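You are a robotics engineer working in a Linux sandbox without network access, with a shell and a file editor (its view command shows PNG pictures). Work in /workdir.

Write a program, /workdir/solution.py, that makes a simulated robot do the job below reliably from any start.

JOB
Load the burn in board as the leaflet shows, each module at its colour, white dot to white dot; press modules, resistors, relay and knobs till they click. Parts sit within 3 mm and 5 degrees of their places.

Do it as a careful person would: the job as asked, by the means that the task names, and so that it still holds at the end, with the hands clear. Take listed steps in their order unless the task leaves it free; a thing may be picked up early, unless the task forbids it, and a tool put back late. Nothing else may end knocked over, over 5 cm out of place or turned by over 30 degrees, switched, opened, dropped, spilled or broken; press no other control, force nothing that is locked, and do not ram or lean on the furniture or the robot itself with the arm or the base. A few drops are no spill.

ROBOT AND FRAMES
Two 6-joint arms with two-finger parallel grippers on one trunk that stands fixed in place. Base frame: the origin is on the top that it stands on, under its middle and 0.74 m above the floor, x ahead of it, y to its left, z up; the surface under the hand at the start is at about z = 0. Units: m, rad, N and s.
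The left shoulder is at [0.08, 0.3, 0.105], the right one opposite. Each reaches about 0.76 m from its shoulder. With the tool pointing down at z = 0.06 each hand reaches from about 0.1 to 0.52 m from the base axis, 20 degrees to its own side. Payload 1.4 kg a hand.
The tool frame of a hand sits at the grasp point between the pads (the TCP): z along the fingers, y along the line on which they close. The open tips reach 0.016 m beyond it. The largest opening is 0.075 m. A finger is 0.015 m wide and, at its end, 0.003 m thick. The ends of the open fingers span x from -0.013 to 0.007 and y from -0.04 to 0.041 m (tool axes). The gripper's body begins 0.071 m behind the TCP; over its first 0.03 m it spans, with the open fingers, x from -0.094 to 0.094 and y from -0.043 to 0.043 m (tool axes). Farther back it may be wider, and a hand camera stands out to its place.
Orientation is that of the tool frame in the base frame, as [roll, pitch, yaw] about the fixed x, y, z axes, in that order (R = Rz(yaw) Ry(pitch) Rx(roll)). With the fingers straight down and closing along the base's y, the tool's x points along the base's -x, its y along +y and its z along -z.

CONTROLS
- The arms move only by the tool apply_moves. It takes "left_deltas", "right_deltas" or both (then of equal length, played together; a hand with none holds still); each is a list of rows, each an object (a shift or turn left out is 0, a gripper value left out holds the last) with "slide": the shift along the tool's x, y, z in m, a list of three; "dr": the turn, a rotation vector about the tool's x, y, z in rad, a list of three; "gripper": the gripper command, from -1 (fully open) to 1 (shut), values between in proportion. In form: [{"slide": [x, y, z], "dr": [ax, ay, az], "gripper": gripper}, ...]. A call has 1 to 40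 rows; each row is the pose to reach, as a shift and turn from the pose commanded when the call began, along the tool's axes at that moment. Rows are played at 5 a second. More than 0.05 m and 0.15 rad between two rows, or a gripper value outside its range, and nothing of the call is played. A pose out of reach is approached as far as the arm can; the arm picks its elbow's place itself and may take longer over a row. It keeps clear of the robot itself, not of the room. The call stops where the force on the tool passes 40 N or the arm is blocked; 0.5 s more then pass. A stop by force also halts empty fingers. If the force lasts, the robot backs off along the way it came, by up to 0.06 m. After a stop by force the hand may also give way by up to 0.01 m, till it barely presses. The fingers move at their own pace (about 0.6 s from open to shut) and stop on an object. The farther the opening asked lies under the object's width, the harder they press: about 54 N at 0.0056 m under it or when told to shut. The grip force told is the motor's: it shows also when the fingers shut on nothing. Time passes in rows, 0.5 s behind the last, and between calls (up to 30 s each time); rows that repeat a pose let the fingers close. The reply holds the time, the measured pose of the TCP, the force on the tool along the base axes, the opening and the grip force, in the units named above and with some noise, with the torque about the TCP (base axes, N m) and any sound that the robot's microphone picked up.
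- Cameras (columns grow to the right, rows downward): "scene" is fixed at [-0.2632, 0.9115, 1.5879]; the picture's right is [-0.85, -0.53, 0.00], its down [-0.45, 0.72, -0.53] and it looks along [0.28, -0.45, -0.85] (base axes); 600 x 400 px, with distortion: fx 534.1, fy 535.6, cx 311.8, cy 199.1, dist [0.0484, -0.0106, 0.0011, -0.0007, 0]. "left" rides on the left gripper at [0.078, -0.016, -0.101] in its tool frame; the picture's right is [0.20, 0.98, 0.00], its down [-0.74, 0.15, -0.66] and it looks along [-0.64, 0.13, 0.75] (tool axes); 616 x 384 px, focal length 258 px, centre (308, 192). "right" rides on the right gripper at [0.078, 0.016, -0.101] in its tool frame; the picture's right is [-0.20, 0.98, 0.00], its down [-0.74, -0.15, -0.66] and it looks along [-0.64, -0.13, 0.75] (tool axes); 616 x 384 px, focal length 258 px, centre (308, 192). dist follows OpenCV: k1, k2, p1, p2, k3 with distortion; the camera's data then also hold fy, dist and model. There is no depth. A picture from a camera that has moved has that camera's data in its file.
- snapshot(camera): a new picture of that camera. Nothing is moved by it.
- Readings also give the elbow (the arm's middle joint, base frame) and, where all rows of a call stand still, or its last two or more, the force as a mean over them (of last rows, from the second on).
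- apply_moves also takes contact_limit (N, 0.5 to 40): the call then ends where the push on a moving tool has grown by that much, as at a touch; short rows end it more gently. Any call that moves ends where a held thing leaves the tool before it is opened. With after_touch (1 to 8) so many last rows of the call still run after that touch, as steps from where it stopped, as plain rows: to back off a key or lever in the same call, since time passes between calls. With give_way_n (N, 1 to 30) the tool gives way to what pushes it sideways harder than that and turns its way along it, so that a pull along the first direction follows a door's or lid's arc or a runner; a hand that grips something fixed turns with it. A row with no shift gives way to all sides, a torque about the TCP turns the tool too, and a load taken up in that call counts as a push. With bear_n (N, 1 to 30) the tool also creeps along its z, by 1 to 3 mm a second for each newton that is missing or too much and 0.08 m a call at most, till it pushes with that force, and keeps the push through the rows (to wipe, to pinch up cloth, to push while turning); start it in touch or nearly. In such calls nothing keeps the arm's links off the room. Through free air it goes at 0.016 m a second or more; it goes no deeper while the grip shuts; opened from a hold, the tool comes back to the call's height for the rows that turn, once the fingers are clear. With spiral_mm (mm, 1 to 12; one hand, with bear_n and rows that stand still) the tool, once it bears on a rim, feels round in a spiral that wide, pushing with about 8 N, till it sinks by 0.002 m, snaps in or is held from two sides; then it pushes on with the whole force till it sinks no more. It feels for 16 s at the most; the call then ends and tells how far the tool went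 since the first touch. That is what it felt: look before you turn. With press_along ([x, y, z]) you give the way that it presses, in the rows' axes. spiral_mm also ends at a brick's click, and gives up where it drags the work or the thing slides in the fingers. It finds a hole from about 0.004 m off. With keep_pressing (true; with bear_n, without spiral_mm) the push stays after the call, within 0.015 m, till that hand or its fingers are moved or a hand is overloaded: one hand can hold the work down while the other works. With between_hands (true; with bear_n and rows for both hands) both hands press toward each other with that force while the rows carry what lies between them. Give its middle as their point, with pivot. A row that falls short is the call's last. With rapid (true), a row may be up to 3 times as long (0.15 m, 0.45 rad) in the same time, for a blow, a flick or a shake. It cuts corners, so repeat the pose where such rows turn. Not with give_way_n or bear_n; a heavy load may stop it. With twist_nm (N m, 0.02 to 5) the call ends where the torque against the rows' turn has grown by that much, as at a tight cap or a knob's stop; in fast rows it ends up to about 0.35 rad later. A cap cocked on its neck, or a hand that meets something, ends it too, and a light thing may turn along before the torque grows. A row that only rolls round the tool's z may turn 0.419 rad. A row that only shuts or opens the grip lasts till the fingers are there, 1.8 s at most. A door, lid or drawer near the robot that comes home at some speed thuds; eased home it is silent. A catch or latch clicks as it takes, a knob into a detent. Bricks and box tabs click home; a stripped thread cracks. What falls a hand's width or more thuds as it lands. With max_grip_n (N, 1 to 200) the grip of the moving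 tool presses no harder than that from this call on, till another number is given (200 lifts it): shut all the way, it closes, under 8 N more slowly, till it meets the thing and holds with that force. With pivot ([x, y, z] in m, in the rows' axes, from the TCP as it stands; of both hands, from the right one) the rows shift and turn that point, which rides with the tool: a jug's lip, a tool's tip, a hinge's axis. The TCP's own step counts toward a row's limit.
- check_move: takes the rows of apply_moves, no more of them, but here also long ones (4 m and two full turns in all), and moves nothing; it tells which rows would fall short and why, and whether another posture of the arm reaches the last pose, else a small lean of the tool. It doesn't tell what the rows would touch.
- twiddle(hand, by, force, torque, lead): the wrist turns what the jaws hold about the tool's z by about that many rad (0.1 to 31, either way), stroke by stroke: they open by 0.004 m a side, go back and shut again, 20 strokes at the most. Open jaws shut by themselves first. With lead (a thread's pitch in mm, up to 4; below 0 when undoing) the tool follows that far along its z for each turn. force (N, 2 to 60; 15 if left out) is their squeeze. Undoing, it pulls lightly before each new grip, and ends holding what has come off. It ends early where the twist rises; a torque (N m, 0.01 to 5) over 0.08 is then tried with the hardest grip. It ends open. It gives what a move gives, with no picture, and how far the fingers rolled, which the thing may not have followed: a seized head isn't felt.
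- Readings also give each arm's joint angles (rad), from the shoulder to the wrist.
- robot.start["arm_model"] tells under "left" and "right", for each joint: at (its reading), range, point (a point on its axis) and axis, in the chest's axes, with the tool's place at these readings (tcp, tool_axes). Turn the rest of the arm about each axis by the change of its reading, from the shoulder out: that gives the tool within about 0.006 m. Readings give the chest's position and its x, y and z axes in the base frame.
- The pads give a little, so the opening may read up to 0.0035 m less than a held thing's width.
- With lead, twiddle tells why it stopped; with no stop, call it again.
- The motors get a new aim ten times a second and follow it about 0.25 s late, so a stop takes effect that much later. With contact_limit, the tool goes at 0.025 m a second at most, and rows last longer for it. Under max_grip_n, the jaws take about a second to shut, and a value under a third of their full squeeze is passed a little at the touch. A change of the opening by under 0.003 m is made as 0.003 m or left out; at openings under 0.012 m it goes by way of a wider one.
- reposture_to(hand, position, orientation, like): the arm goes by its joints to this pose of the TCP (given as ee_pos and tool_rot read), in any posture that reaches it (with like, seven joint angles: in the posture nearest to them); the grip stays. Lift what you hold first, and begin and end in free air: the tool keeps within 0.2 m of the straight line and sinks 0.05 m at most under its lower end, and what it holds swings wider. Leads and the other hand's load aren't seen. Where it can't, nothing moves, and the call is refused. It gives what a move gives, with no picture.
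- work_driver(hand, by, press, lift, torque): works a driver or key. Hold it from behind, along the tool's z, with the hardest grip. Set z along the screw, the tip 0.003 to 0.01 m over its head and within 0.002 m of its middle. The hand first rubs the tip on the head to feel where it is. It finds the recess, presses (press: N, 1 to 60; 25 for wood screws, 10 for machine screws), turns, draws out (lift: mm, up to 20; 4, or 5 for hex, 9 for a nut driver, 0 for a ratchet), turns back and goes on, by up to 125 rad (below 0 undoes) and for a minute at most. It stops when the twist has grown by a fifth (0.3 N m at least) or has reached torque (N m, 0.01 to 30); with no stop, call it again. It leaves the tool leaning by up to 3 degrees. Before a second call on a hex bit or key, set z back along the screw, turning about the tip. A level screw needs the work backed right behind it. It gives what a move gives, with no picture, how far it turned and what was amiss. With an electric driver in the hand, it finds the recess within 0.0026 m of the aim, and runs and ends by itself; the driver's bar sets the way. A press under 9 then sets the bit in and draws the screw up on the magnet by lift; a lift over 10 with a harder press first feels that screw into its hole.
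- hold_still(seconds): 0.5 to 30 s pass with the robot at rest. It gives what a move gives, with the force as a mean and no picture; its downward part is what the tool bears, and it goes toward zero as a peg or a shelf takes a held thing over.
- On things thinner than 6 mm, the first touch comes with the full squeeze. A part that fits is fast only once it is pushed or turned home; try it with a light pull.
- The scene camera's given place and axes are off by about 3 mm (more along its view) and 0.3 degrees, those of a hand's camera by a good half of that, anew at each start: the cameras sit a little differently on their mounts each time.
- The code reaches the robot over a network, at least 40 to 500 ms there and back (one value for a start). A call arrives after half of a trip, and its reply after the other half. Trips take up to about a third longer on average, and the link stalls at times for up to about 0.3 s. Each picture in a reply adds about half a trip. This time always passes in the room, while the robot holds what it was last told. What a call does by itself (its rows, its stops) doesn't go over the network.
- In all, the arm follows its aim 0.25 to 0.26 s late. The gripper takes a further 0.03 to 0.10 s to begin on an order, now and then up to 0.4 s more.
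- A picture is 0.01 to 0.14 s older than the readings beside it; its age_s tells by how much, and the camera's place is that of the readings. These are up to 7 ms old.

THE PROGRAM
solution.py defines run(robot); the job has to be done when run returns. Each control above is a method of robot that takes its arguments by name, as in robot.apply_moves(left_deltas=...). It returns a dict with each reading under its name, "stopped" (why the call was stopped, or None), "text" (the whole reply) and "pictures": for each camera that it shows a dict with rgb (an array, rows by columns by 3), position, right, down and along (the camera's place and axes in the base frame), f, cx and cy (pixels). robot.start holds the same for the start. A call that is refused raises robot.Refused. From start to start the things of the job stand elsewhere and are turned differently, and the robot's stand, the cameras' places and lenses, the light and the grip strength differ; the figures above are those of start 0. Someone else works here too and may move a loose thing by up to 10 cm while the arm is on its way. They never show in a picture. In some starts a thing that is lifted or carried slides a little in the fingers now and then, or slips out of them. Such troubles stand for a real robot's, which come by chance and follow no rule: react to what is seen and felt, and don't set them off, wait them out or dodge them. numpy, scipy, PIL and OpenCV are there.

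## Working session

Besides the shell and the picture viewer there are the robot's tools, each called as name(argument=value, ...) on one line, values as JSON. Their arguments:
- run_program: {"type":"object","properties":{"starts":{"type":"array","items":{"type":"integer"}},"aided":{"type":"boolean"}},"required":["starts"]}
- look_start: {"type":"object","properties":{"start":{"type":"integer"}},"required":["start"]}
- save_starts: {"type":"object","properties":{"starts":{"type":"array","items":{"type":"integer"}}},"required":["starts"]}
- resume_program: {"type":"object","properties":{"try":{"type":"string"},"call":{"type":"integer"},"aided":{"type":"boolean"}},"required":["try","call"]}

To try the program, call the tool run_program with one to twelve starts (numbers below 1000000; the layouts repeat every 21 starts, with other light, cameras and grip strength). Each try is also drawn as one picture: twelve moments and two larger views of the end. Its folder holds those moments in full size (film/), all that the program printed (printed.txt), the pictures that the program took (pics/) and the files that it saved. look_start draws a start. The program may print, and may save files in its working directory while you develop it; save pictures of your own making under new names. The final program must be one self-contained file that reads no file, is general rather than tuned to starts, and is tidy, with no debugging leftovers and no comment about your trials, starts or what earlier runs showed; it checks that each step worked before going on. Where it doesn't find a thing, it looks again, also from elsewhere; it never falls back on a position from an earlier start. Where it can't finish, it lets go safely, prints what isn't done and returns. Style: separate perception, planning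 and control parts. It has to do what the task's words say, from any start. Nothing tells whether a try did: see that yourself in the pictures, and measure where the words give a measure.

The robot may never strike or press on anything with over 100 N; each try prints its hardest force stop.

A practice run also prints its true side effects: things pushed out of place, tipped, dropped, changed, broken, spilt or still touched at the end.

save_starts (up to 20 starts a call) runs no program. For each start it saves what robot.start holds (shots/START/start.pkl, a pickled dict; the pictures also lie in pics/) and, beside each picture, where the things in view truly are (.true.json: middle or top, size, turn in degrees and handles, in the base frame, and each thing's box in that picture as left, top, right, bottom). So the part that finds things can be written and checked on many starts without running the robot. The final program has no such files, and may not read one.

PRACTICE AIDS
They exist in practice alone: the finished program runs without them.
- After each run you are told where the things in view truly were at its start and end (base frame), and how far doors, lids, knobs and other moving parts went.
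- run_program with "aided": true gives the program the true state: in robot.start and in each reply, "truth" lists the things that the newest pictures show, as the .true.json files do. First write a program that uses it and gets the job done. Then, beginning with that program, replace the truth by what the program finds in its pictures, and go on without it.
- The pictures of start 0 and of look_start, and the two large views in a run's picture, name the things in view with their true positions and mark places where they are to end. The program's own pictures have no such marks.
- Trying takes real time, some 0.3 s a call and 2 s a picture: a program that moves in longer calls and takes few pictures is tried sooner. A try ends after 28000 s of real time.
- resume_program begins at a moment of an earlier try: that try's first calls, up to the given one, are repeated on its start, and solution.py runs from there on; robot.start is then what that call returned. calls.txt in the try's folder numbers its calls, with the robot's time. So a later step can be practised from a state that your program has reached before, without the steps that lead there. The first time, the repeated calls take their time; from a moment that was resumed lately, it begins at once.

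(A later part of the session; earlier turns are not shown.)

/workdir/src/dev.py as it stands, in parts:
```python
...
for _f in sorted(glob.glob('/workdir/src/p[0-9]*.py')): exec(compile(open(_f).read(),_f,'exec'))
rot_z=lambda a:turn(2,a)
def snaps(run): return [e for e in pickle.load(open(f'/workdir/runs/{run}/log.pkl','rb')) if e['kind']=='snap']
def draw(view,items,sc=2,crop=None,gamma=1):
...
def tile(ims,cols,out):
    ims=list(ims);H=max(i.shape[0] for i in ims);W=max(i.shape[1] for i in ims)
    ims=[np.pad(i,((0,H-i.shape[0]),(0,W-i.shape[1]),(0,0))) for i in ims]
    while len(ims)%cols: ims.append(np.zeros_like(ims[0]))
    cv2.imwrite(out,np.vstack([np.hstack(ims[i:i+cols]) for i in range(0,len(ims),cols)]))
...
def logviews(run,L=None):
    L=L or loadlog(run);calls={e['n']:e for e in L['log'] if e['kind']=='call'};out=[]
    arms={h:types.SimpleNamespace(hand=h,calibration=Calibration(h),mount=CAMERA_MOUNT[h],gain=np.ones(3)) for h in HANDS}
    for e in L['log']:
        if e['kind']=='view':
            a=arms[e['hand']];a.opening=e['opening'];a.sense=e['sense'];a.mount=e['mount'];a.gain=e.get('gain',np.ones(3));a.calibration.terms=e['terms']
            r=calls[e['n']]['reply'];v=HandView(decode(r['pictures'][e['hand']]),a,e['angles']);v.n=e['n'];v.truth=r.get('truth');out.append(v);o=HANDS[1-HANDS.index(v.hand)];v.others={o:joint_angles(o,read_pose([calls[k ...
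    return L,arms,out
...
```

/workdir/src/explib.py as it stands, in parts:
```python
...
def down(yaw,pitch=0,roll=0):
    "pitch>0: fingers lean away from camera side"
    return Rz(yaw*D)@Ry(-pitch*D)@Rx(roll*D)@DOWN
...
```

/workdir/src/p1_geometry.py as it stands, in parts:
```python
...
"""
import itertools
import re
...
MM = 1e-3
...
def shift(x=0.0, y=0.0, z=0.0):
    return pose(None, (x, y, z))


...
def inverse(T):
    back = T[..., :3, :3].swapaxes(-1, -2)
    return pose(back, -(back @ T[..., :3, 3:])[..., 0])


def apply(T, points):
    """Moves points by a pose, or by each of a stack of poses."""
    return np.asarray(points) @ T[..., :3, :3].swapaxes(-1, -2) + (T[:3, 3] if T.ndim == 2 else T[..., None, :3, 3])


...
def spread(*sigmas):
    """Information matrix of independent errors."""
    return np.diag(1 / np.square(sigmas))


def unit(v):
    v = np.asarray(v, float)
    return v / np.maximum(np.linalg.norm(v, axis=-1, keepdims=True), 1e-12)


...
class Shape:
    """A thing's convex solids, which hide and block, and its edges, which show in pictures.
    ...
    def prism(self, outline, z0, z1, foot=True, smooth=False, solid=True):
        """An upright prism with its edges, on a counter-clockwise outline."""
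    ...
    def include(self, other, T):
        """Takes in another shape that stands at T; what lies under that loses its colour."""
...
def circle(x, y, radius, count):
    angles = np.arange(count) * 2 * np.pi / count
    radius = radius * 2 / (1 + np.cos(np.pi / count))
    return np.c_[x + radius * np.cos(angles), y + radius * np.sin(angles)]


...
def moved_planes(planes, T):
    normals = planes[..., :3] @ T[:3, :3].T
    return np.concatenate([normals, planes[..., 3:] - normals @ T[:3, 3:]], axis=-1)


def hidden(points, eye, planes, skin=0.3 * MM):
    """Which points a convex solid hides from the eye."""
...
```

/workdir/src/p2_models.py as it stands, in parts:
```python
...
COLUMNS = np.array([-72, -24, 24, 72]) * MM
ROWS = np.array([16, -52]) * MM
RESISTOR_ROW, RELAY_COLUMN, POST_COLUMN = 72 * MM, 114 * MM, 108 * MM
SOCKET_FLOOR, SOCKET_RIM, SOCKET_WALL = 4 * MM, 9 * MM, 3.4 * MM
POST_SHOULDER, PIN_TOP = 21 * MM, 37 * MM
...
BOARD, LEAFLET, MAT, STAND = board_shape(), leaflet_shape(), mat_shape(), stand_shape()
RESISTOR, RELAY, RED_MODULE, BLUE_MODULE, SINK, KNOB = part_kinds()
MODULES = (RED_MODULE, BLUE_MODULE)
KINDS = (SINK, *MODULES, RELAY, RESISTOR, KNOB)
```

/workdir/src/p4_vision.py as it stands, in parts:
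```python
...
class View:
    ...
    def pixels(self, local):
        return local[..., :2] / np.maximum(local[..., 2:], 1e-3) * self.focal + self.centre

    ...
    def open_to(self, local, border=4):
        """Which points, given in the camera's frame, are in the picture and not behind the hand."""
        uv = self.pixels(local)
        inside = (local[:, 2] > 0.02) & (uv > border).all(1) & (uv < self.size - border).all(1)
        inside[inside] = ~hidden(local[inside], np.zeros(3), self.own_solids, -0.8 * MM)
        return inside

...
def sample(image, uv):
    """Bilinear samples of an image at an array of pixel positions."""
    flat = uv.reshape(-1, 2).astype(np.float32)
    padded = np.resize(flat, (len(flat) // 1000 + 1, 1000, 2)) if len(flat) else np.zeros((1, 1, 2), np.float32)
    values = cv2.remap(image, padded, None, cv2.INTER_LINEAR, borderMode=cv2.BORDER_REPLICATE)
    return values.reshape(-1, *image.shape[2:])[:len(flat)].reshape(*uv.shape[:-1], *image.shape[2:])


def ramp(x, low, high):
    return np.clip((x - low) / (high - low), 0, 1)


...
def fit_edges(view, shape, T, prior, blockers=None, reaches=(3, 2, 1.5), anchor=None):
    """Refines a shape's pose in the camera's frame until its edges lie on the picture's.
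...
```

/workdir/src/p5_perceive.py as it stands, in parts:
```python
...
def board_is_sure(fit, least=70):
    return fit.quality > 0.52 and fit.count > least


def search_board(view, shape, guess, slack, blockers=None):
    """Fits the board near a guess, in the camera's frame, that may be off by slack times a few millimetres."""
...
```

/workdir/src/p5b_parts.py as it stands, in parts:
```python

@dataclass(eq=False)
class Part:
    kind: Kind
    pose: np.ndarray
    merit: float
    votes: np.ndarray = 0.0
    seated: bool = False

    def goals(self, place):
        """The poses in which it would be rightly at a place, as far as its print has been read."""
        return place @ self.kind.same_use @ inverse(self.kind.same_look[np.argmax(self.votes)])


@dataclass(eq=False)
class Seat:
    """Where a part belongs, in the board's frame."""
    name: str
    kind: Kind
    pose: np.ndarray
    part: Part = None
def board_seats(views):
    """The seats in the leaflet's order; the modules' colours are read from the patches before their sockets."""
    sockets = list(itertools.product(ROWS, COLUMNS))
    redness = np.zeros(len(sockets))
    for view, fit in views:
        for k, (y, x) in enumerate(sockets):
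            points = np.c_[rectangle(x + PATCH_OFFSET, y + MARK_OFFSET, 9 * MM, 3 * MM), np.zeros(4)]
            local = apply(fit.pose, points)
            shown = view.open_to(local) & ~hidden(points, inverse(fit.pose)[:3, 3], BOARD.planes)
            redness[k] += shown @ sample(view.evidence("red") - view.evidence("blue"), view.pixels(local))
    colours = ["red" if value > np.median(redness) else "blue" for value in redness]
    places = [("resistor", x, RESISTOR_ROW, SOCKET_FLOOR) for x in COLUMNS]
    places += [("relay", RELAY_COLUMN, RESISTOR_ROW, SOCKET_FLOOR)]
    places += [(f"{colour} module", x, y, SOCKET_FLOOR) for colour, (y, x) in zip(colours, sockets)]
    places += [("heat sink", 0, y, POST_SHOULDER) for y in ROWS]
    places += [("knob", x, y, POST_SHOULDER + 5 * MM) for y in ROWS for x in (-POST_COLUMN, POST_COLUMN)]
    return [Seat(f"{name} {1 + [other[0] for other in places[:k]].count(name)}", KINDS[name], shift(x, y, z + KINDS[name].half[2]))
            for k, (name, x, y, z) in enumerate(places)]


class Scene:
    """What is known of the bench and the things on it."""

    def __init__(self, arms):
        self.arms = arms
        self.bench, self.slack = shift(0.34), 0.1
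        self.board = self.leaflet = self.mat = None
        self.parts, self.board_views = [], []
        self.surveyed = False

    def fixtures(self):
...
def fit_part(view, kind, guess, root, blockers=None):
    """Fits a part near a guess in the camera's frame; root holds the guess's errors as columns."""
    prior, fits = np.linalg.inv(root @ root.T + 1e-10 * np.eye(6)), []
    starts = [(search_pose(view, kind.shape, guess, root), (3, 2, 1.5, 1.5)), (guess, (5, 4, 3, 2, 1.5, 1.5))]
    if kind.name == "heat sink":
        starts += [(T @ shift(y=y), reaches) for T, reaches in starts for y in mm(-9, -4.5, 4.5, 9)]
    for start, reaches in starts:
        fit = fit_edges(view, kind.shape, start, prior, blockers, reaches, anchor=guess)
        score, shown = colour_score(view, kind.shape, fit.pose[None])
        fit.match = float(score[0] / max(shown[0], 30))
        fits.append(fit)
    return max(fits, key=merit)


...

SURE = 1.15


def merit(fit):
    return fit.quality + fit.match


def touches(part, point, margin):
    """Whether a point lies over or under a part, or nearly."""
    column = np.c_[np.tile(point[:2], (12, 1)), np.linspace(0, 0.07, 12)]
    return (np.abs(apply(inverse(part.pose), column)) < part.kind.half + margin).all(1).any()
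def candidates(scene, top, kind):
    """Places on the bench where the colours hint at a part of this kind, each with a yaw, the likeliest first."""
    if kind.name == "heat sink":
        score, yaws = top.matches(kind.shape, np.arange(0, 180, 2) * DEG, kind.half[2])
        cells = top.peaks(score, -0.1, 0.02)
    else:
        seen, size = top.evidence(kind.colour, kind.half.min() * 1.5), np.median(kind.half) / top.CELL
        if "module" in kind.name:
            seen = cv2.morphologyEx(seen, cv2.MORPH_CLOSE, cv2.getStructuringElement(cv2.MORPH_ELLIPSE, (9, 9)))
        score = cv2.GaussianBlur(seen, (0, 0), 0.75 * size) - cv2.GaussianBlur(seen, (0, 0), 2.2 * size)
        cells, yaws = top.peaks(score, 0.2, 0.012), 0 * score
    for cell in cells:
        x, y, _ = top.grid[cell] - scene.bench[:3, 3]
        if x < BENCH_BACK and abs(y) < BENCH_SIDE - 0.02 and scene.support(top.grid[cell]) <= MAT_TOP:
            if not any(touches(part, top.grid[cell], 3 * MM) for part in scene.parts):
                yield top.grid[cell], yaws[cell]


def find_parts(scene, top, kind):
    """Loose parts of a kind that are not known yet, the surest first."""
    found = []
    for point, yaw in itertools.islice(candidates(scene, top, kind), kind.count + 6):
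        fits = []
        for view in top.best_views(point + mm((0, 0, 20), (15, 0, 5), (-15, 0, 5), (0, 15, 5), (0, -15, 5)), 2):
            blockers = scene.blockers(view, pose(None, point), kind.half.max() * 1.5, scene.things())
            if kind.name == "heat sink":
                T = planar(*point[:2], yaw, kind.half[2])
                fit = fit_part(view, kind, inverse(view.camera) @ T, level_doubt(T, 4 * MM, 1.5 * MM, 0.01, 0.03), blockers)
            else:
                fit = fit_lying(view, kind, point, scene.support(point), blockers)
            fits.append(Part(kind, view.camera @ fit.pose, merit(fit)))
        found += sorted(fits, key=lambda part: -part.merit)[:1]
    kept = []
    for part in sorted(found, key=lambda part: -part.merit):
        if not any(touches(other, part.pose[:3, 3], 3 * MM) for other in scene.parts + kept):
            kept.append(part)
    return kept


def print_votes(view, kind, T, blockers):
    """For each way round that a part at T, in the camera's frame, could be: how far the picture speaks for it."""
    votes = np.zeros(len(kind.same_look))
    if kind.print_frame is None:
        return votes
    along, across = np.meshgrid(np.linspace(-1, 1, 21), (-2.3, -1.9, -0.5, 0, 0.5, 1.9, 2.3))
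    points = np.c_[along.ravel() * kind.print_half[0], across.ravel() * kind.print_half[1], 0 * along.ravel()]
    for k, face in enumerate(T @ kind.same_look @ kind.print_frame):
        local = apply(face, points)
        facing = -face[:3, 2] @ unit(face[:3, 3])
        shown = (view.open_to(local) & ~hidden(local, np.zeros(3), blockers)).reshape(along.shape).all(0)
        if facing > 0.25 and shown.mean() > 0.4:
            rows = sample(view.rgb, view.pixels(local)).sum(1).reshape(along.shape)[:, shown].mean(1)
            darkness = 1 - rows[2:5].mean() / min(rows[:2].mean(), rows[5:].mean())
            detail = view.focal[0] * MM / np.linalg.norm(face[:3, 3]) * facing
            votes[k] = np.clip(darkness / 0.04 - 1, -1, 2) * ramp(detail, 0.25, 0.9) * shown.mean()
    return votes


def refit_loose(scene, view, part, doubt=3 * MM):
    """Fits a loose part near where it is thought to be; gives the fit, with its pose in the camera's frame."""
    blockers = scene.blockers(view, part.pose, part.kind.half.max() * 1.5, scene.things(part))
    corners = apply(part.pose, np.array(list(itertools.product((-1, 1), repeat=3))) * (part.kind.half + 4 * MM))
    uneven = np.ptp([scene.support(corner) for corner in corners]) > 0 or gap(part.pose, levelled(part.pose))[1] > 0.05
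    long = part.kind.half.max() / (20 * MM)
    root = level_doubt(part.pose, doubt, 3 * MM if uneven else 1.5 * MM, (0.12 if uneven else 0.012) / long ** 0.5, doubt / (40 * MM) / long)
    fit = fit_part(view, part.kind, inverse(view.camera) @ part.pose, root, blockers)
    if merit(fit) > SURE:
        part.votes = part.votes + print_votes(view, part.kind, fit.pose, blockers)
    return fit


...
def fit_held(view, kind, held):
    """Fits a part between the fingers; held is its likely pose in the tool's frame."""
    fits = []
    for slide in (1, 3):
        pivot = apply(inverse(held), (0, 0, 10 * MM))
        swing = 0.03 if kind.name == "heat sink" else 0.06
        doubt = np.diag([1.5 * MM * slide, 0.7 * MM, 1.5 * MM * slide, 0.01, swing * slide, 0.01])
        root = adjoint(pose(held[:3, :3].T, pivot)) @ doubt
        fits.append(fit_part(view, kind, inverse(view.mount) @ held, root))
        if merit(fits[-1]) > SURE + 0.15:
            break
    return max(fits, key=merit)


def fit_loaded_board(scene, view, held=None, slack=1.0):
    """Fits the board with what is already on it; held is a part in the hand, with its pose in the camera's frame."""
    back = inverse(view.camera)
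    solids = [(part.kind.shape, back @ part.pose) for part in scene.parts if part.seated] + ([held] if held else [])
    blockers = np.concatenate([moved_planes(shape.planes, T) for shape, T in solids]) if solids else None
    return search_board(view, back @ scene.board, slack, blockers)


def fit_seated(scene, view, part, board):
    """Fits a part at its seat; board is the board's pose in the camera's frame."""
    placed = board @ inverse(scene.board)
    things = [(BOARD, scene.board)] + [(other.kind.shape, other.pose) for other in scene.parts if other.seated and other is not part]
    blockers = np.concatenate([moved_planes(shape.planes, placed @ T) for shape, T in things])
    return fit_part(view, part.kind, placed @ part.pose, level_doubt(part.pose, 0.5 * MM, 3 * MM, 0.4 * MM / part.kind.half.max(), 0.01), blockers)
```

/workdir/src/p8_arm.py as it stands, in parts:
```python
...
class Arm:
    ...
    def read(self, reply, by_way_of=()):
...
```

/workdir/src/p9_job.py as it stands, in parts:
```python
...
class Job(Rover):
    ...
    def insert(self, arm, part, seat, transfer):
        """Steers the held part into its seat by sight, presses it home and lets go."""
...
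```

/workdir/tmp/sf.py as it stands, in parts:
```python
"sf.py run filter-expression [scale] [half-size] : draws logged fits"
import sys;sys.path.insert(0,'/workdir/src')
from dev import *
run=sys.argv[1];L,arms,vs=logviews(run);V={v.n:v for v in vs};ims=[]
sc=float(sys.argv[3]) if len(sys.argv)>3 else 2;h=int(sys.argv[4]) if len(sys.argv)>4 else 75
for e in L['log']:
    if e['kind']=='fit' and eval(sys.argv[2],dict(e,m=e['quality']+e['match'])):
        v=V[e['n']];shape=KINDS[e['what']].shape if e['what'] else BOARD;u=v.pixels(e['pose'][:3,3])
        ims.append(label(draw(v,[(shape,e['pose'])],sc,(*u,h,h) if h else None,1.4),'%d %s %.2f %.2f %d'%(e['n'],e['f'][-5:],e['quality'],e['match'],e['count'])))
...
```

```bash
cd /workdir; cat > tmp/ed.py <<'E'
def sub(f,a,b,n=1):
    s=open(f).read();assert s.count(a)>=1,(f,a);open(f,'w').write(s.replace(a,b) if n==0 else s.replace(a,b,n))
def cut(f,a,b,new):
    s=open(f).read();i=s.index(a);j=s.index(b,i) if b else len(s);open(f,'w').write(s[:i]+new+s[j:])
E
PYTHONPATH=tmp python - <<'E'
from ed import *
f='src/p5b_parts.py'
sub(f,'kind.name == "heat sink"','kind is SINK',0);sub(f,'"module" in kind.name','kind in MODULES',0)
cut(f,'@dataclass(eq=False)\nclass Part','@dataclass(eq=False)\nclass Seat','''@dataclass(eq=False)
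class Part:
    """A part as it was last seen; votes tell which of the ways that look alike its print speaks for."""
    kind: Kind
    pose: np.ndarray
    merit: float
    votes: np.ndarray = 0.0
    seated: bool = False

    def likely_ways(self):
        votes = self.votes + np.zeros(len(self.kind.same_look))
        return self.kind.same_look[votes > votes.max() - 1]

    def goals(self, place):
        """The poses in which it would be rightly at a place, as far as its print has been read."""
        return place @ self.kind.same_use @ inverse(self.kind.same_look[np.argmax(self.votes)])


''')
cut(f,'    colours = ["red" if','class Scene','''    kinds = [RED_MODULE if value > np.median(redness) else BLUE_MODULE for value in redness]
    places = [(RESISTOR, x, RESISTOR_ROW, SOCKET_FLOOR) for x in COLUMNS]
    places += [(RELAY, RELAY_COLUMN, RESISTOR_ROW, SOCKET_FLOOR)]
    places += [(kind, x, y, SOCKET_FLOOR) for kind, (y, x) in zip(kinds, sockets)]
    places += [(SINK, 0, y, POST_SHOULDER) for y in ROWS]
    places += [(KNOB, x, y, POST_SHOULDER + 5 * MM) for y in ROWS for x in (-POST_COLUMN, POST_COLUMN)]
    return [Seat(f"{kind.name} {1 + [other[0] for other in places[:k]].count(kind)}", kind, shift(x, y, z + kind.half[2]))
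            for k, (kind, x, y, z) in enumerate(places)]


''')
sub(f,'''        self.parts, self.board_views = [], []
        self.surveyed = False
''','''        self.parts, self.board_views, self.phantoms = [], [], []
        self.surveyed = False

    def loaded_board(self):
        """The board's shape with the parts that sit on it."""
        shape = copy.deepcopy(BOARD)
        for part in self.parts:
            if part.seated:
                shape.include(part.kind.shape, inverse(self.board) @ part.pose)
        return shape

    def move_board(self, T):
        for part in self.parts:
            if part.seated:
                part.pose = T @ inverse(self.board) @ part.pose
        self.board = T
''')
sub(f,'''SURE = 1.15


def merit(fit):
    return fit.quality + fit.match
''','''def merit(fit):
    return fit.quality + fit.match


def is_sure(fit):
    return fit.quality > 0.5 and merit(fit) > 0.6 and fit.count >= 12
''')
sub(f,'''            fits.append(Part(kind, view.camera @ fit.pose, merit(fit)))
''','''            doubts = sum(other is kind and np.linalg.norm((place - point)[:2]) < 0.02 for other, place in scene.phantoms)
            if is_sure(fit):
                fits.append(Part(kind, view.camera @ fit.pose, merit(fit) - 0.3 * doubts))
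''')
cut(f,'def print_votes','def refit_loose','''def legibility(view, face, lettering, cell=0.25 * MM):
    """How much better a print, at a pose in the camera's frame, reads this way round than upside down."""
    sheet = np.zeros((80, 400), np.uint8)
    cv2.putText(sheet, lettering.text, (10, 60), cv2.FONT_HERSHEY_SIMPLEX, 2, 255, 7)
    left, top, width, height = cv2.boundingRect(sheet)
    size = np.round(2 * lettering.half / cell).astype(int)
    ink = cv2.resize(sheet[top:top + height, left:left + width], tuple(size), interpolation=cv2.INTER_AREA)
    along, across = np.meshgrid(*((np.arange(count) - (count - 1) / 2) * cell for count in size + (36, 24)))
    uv = view.pixels(apply(face, np.stack([along, -across, 0 * along], -1)))
    seen = sample(view.rgb, uv)[..., :2].sum(-1)
    seen = cv2.morphologyEx(seen, cv2.MORPH_CLOSE, np.ones((25, 1))) - seen
    blur = 1 / np.linalg.norm([uv[0, 1] - uv[0, 0], uv[1, 0] - uv[0, 0]], axis=1)
    ink = cv2.GaussianBlur(np.pad(ink, 8).astype(np.float32), (0, 0), sigmaX=blur[0], sigmaY=blur[1])
    seen, ink = (image - cv2.GaussianBlur(image, (0, 0), 5) for image in (seen, ink))
    upright, inverted = (cv2.matchTemplate(seen, ink[8:-8, 8:-8][::way, ::way].copy(), cv2.TM_CCOEFF_NORMED).max()
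                         for way in (1, -1))
    return (upright - inverted) * ramp(max(upright, inverted), 0.55, 0.75)


def print_votes(view, kind, T, blockers=()):
    """For each way round that a part at T, in the camera's frame, could be: how far the picture speaks for it."""
    votes, lettering = np.zeros(len(kind.same_look)), kind.lettering
    if lettering is None:
        return votes
    along, across = np.meshgrid(np.linspace(-1, 1, 21), (-2.3, -1.9, -0.5, 0, 0.5, 1.9, 2.3))
    points = np.c_[along.ravel() * lettering.half[0], across.ravel() * lettering.half[1], 0 * along.ravel()]
    for k, face in enumerate(T @ kind.same_look @ lettering.frame):
        local = apply(face, points)
        facing = -face[:3, 2] @ unit(face[:3, 3])
        shown = (view.open_to(local) & ~hidden(local, np.zeros(3), blockers)).reshape(along.shape).all(0)
        if facing > 0.25 and shown.mean() > 0.4:
            rows = sample(view.rgb, view.pixels(local)).sum(1).reshape(along.shape)[:, shown].mean(1)
            darkness = 1 - rows[2:5].mean() / min(rows[:2].mean(), rows[5:].mean())
            detail = view.focal[0] * MM / np.linalg.norm(face[:3, 3]) * facing
            vote = np.clip(darkness / 0.04 - 1, -1, 2)
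            if vote > 0 and shown.mean() > 0.7:
                vote += 5 * legibility(view, face, lettering)
            votes[k] = vote * ramp(detail, 0.25, 0.9) * shown.mean()
    return votes


''')
sub(f,'    if merit(fit) > SURE:\n        part.votes','    if is_sure(fit):\n        part.votes')
sub(f,'merit(fits[-1]) > SURE + 0.15','merit(fits[-1]) > 1.3')
cut(f,'def fit_loaded_board','def fit_seated','''def fit_loaded_board(scene, view, blockers=None):
    """Fits the board, with what sits on it, near where it is thought to be."""
    shape, guess = scene.loaded_board(), inverse(view.camera) @ scene.board
    fit = search_board(view, shape, guess, 1, blockers)
    return fit if board_is_sure(fit) else search_board(view, shape, guess, 4, blockers)


''')
sub('src/p1_geometry.py','import itertools','import copy\nimport itertools')
sub('src/dev.py',"rot_z=lambda","KN={k.name:k for k in KINDS}\nrot_z=lambda")
sub('src/dev.py',"e[:,16]","e[:,16]")
sub('tmp/sf.py','KINDS[','KN[');sub('tmp/pl.py','KINDS[','KN[',0)
E
cat > tmp/lb.py <<'E'
"board fits with the loaded model on logged views"
import sys;sys.path.insert(0,'/workdir/src')
from dev import *
for run in sys.argv[1:]:
    L,arms,vs=logviews(run);V={v.n:v for v in vs};sc=Scene(arms);held=None;out=[]
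    for e in L['log']:
        if e['kind']=='plan':
            sc.board=e['board'];sc.parts=[Part(KN[n],T,m,seated=s) for n,T,m,s in e['parts']];P=e
        if e['kind']=='fit' and e['f']=='fit_held': held=e
        if e['kind']=='fit' and e['f']=='fit_loaded_board' and held['n']==e['n']:
            v=V[e['n']];t=time.time();f=fit_loaded_board(sc,v,moved_planes(KN[held['what']].shape.planes,held['pose']))
            seat=(inverse(P['board'])@P['transfer']['target'])[:3,3]
            d=apply(inverse(f.pose)@e['pose'],seat)-seat
            out.append('%s:%.2f/%d>%.2f/%d %.1f %.1fs'%(held['what'][:4],e['quality'],e['count'],f.quality,f.count,np.linalg.norm(d)/MM,time.time()-t))
    print(run,' | '.join(out[::2]))
E
python tmp/lb.py 011_start0 013_start5 013_start24
```

```text
011_start0 rela:0.86/717>0.86/717 0.0 0.2s | blue:0.87/684>0.87/684 0.0 0.0s | red :0.78/718>0.78/718 0.0 0.0s | blue:0.73/573>0.73/691 0.0 0.0s | red :0.83/513>0.79/675 0.2 0.0s | red :0.71/453>0.71/475 0.0 2.0s | blue:0.77/582>0.78/877 0.0 0.0s | blue:0.77/406>0.78/703 0.1 0.0s | red :0.76/301>0.77/607 0.1 0.0s | knob:0.76/499>0.77/930 0.3 0.0s | knob:0.84/279>0.84/495 0.1 0.0s | knob:0.72/350>0.74/610 0.2 0.0s | knob:0.78/461>0.78/847 0.2 0.0s
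013_start5 rela:0.69/635>0.69/635 0.0 1.1s | blue:0.83/693>0.83/693 0.0 0.0s | red :0.83/746>0.82/841 0.0 0.3s | blue:0.85/688>0.84/786 0.0 0.3s | red :0.76/521>0.71/670 0.1 1.7s | red :0.73/449>0.68/561 0.0 1.7s | red :0.74/431>0.75/535 0.2 0.0s | blue:0.73/439>0.75/693 0.1 0.0s | blue:0.76/545>0.77/860 0.0 0.0s | red :0.70/429>0.72/813 0.1 0.4s | heat:0.58/297>0.73/638 2.0 0.5s | heat:0.78/404>0.74/647 0.1 0.5s | heat:0.58/249>0.71/586 0.5 2.8s | heat:0.72/319>0.70/581 0.0 2.9s | heat:0.66/285>0.71/586 0.3 3.0s | knob:0.73/126>0.68/269 0.3 3.0s | knob:0.71/125>0.68/263 0.2 2.8s | knob:0.70/127>0.68/266 0.2 2.8s | knob:0.72/126>0.69/277 0.2 3.0s | knob:0.69/110>0.62/275 0.2 3.1s
013_start24 rela:0.78/670>0.78/670 0.0 0.0s | red :0.82/682>0.80/721 0.0 0.3s | blue:0.80/654>0.80/790 0.0 0.3s | red :0.85/503>0.83/606 0.0 0.0s | blue:0.77/607>0.76/701 0.0 0.0s | blue:0.70/385>0.73/664 0.1 0.0s | red :0.72/324>0.72/595 0.1 0.0s | heat:0.83/433>0.79/684 0.1 0.0s | heat:0.80/404>0.78/633 0.1 0.0s | heat:0.68/221>0.64/496 0.6 2.6s | heat:0.66/218>0.63/495 0.4 2.4s | knob:0.73/369>0.68/937 1.6 2.7s | knob:0.63/255>0.65/737 1.8 3.0s | knob:0.50/118>0.68/414 2.1 2.5s | knob:0.51/119>0.68/404 2.1 2.6s | knob:0.79/325>0.70/453 0.2 2.5s | knob:0.73/251>0.64/320 0.4 2.7s | knob:0.71/213>0.64/628 0.3 2.8s
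```

```bash
cd /workdir; grep -v "stops so far" runs/013_start24/printed.txt | grep -A4 -E "^(heat|knob)" | cut -c1-200 | head -30; cat > tmp/lb2.py <<'E'
import sys;sys.path.insert(0,'/workdir/src')
from dev import *
run=sys.argv[1];ims=[]
L,arms,vs=logviews(run);V={v.n:v for v in vs};sc=Scene(arms);held=None
for e in L['log']:
    if e['kind']=='plan':
        sc.board=e['board'];sc.parts=[Part(KN[n],T,m,seated=s) for n,T,m,s in e['parts']];P=e
    if e['kind']=='fit' and e['f']=='fit_held': held=e
    if e['kind']=='fit' and e['f']=='fit_loaded_board' and held['n']==e['n'] and held['what']=='knob' and len(ims)<2:
        v=V[e['n']];B=moved_planes(KN[held['what']].shape.planes,held['pose']);f=fit_loaded_board(sc,v,B)
        seat=(inverse(P['board'])@P['transfer']['target'])[:3,3]
        d=apply(inverse(f.pose)@e['pose'],seat)-seat
        if np.linalg.norm(d)>1.5*MM:
            print(d/MM);ims+=[draw(v,[(sc.loaded_board(),T,(0,255,255),B)],2,(308,192,308,130),1.3) for T in (e['pose'],f.pose)]
tile(ims,1,'tmp/a.png')
E
python tmp/lb2.py 013_start24
```

```text
heat sink 1   g [ 0.8 -0.1 18.9] d [-0.7  0.4  5.8] b [ 0.7 -0.2 -0.3] pic [ 1.1 -0.5 -0.8  1.   0.6 -0. ] clicks 0 seen 1.56 [ 0.1 -0.1  0.4]
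heat sink 2   the heat sink does not show in the fingers
   g [ 0.9 -0.5 17.9] d [ 2.4 -1.8  6.6] b [ 1.4 -0.4 -0.3] pic [ 1.2  0.1  0.9  1.3 -0.7 -0.1] clicks 0 seen 1.68 [0.  0.7 0.5]
knob 1   g [-0.2  0.2 14.3] d [-0.3  0.7  3.7] b [0.4 0.4 0.4] pic [0.7 0.6 0.6 0.7 0.6 0.7] F12 clicks 1 seen 1.66 [-0.1  0.2  0.4]
knob 2   the board does not show
   the board does not show
   the board does not show
   the board does not show
knob 3   the board does not show
   g [ 0.  -0.2 13.8] d [0.7 0.6 4.2] b [ 0.8  0.5 -0.5] pic [0.6 0.3 0.5 0.5 0.5 0.6] F12 clicks 1 seen 1.67 [0.1 0.  0.1]
knob 4   g [-0.4 -0.  13.1] d [0.1 0.6 3.1] b [0.5 1.1 0.6] pic [-0.4  0.4  0.8 -0.4  0.3  0.9] F12 clicks 1 seen 1.46 [0.1 0.1 1.1]
calls 800 pictures 154 sim 1415.9 cpu 102
[ 0.0321 -0.6665  1.5018]
```

View /workdir/tmp/a.png

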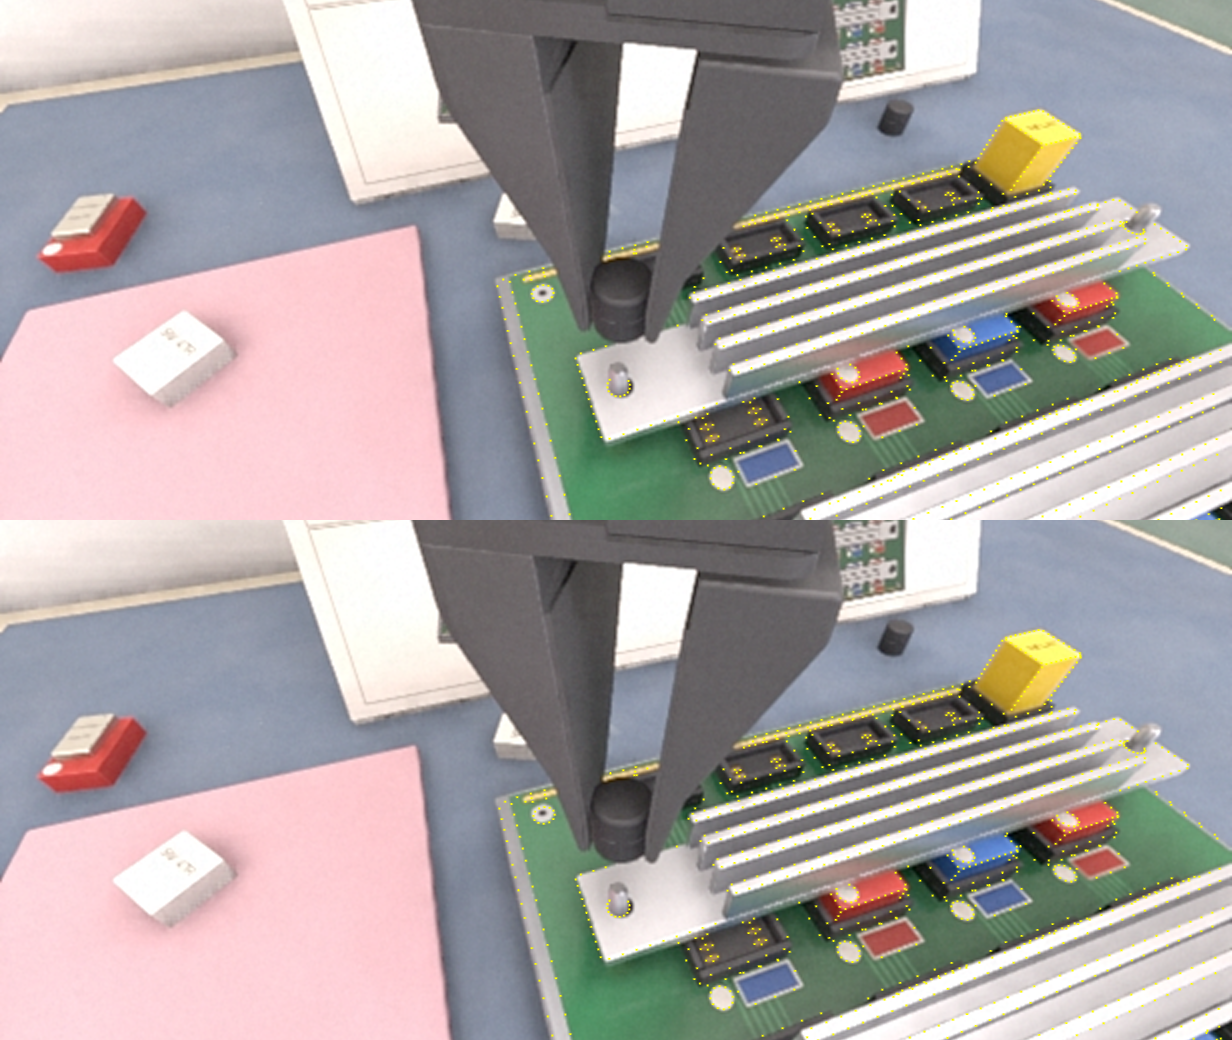

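```bash
cd /workdir; cat > tmp/lb3.py <<'E'
import sys;sys.path.insert(0,'/workdir/src')
from dev import *
def model(sc,sinks,pins,others=True):
    s=copy.deepcopy(BOARD)
    for p in sc.parts:
        if p.seated:
            o=copy.copy(p.kind.shape)
            if (p.kind is SINK and not sinks) or not others: o.edges=o.edges[:0]
            s.include(o,inverse(sc.board)@p.pose)
    if pins:
        for x,y in itertools.product((-POST_COLUMN,POST_COLUMN),ROWS):
            t=Shape(1.5*MM);t.prism(circle(x,y,2.95*MM,16),26*MM,35.5*MM,smooth=True,solid=False);s.edges=np.vstack([s.edges,t.edges[t.edges[:,16]>0]])
    return s
R=[]
for run in ('011_start0','013_start5','013_start24'):
  L,arms,vs=logviews(run);V={v.n:v for v in vs};sc=Scene(arms);held=None
  for e in L['log']:
    if e['kind']=='plan':
        sc.board=e['board'];sc.parts=[Part(KN[n],T,m,seated=s) for n,T,m,s in e['parts']];P=e
    if e['kind']=='fit' and e['f']=='fit_held': held=e
    if e['kind']=='fit' and e['f']=='fit_loaded_board' and held['n']==e['n'] and held['what']=='knob':
        v=V[e['n']];B=moved_planes(KNOB.shape.planes,held['pose']);seat=(inverse(P['board'])@P['transfer']['target'])[:3,3]
        foot=apply(held['pose'],(0,0,-5*MM))
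        if (apply(inverse(e['pose']),held['pose'][:3,3])-seat)[2]<4*MM:
            o=[]
            for a in ((0,0,0),(0,0,1),(0,1,1),(1,1,1)):
                f=fit_edges(v,model(sc,*a),e['pose'],spread(*[.02]*3,*[.2]*3),B,(4,3,2,1.5));d=(apply(inverse(f.pose),foot)-seat+(0,0,5*MM))/MM;o.append(d)
            R.append(o);print(run,e['n'],*[x.round(1) for x in o])
print(np.sqrt(np.mean(np.square(R),0)).round(2))
E
python tmp/lb3.py
```

```text
013_start5 848 [ 0.2 -0.4  2.3] [ 0.  -0.5  2.2] [ 0.  -0.5  2.2] [ 0.  -0.5  2.2]
013_start24 662 [0.5 0.8 0.5] [0.5 0.8 0.8] [0.6 0.6 0.9] [ 0.6 -0.1  2.2]
013_start24 767 [0.2 0.4 0.4] [0.1 0.4 0.2] [0.1 0.4 0.2] [-0.   0.5  0.8]
013_start24 794 [0.1 0.4 1.1] [-0.2  0.4  1.2] [-0.2  0.4  1.2] [-0.1  0.3  1.1]
[[0.31 0.55 1.3 ]
 [0.29 0.53 1.33]
 [0.3  0.49 1.35]
 [0.3  0.39 1.69]]
```

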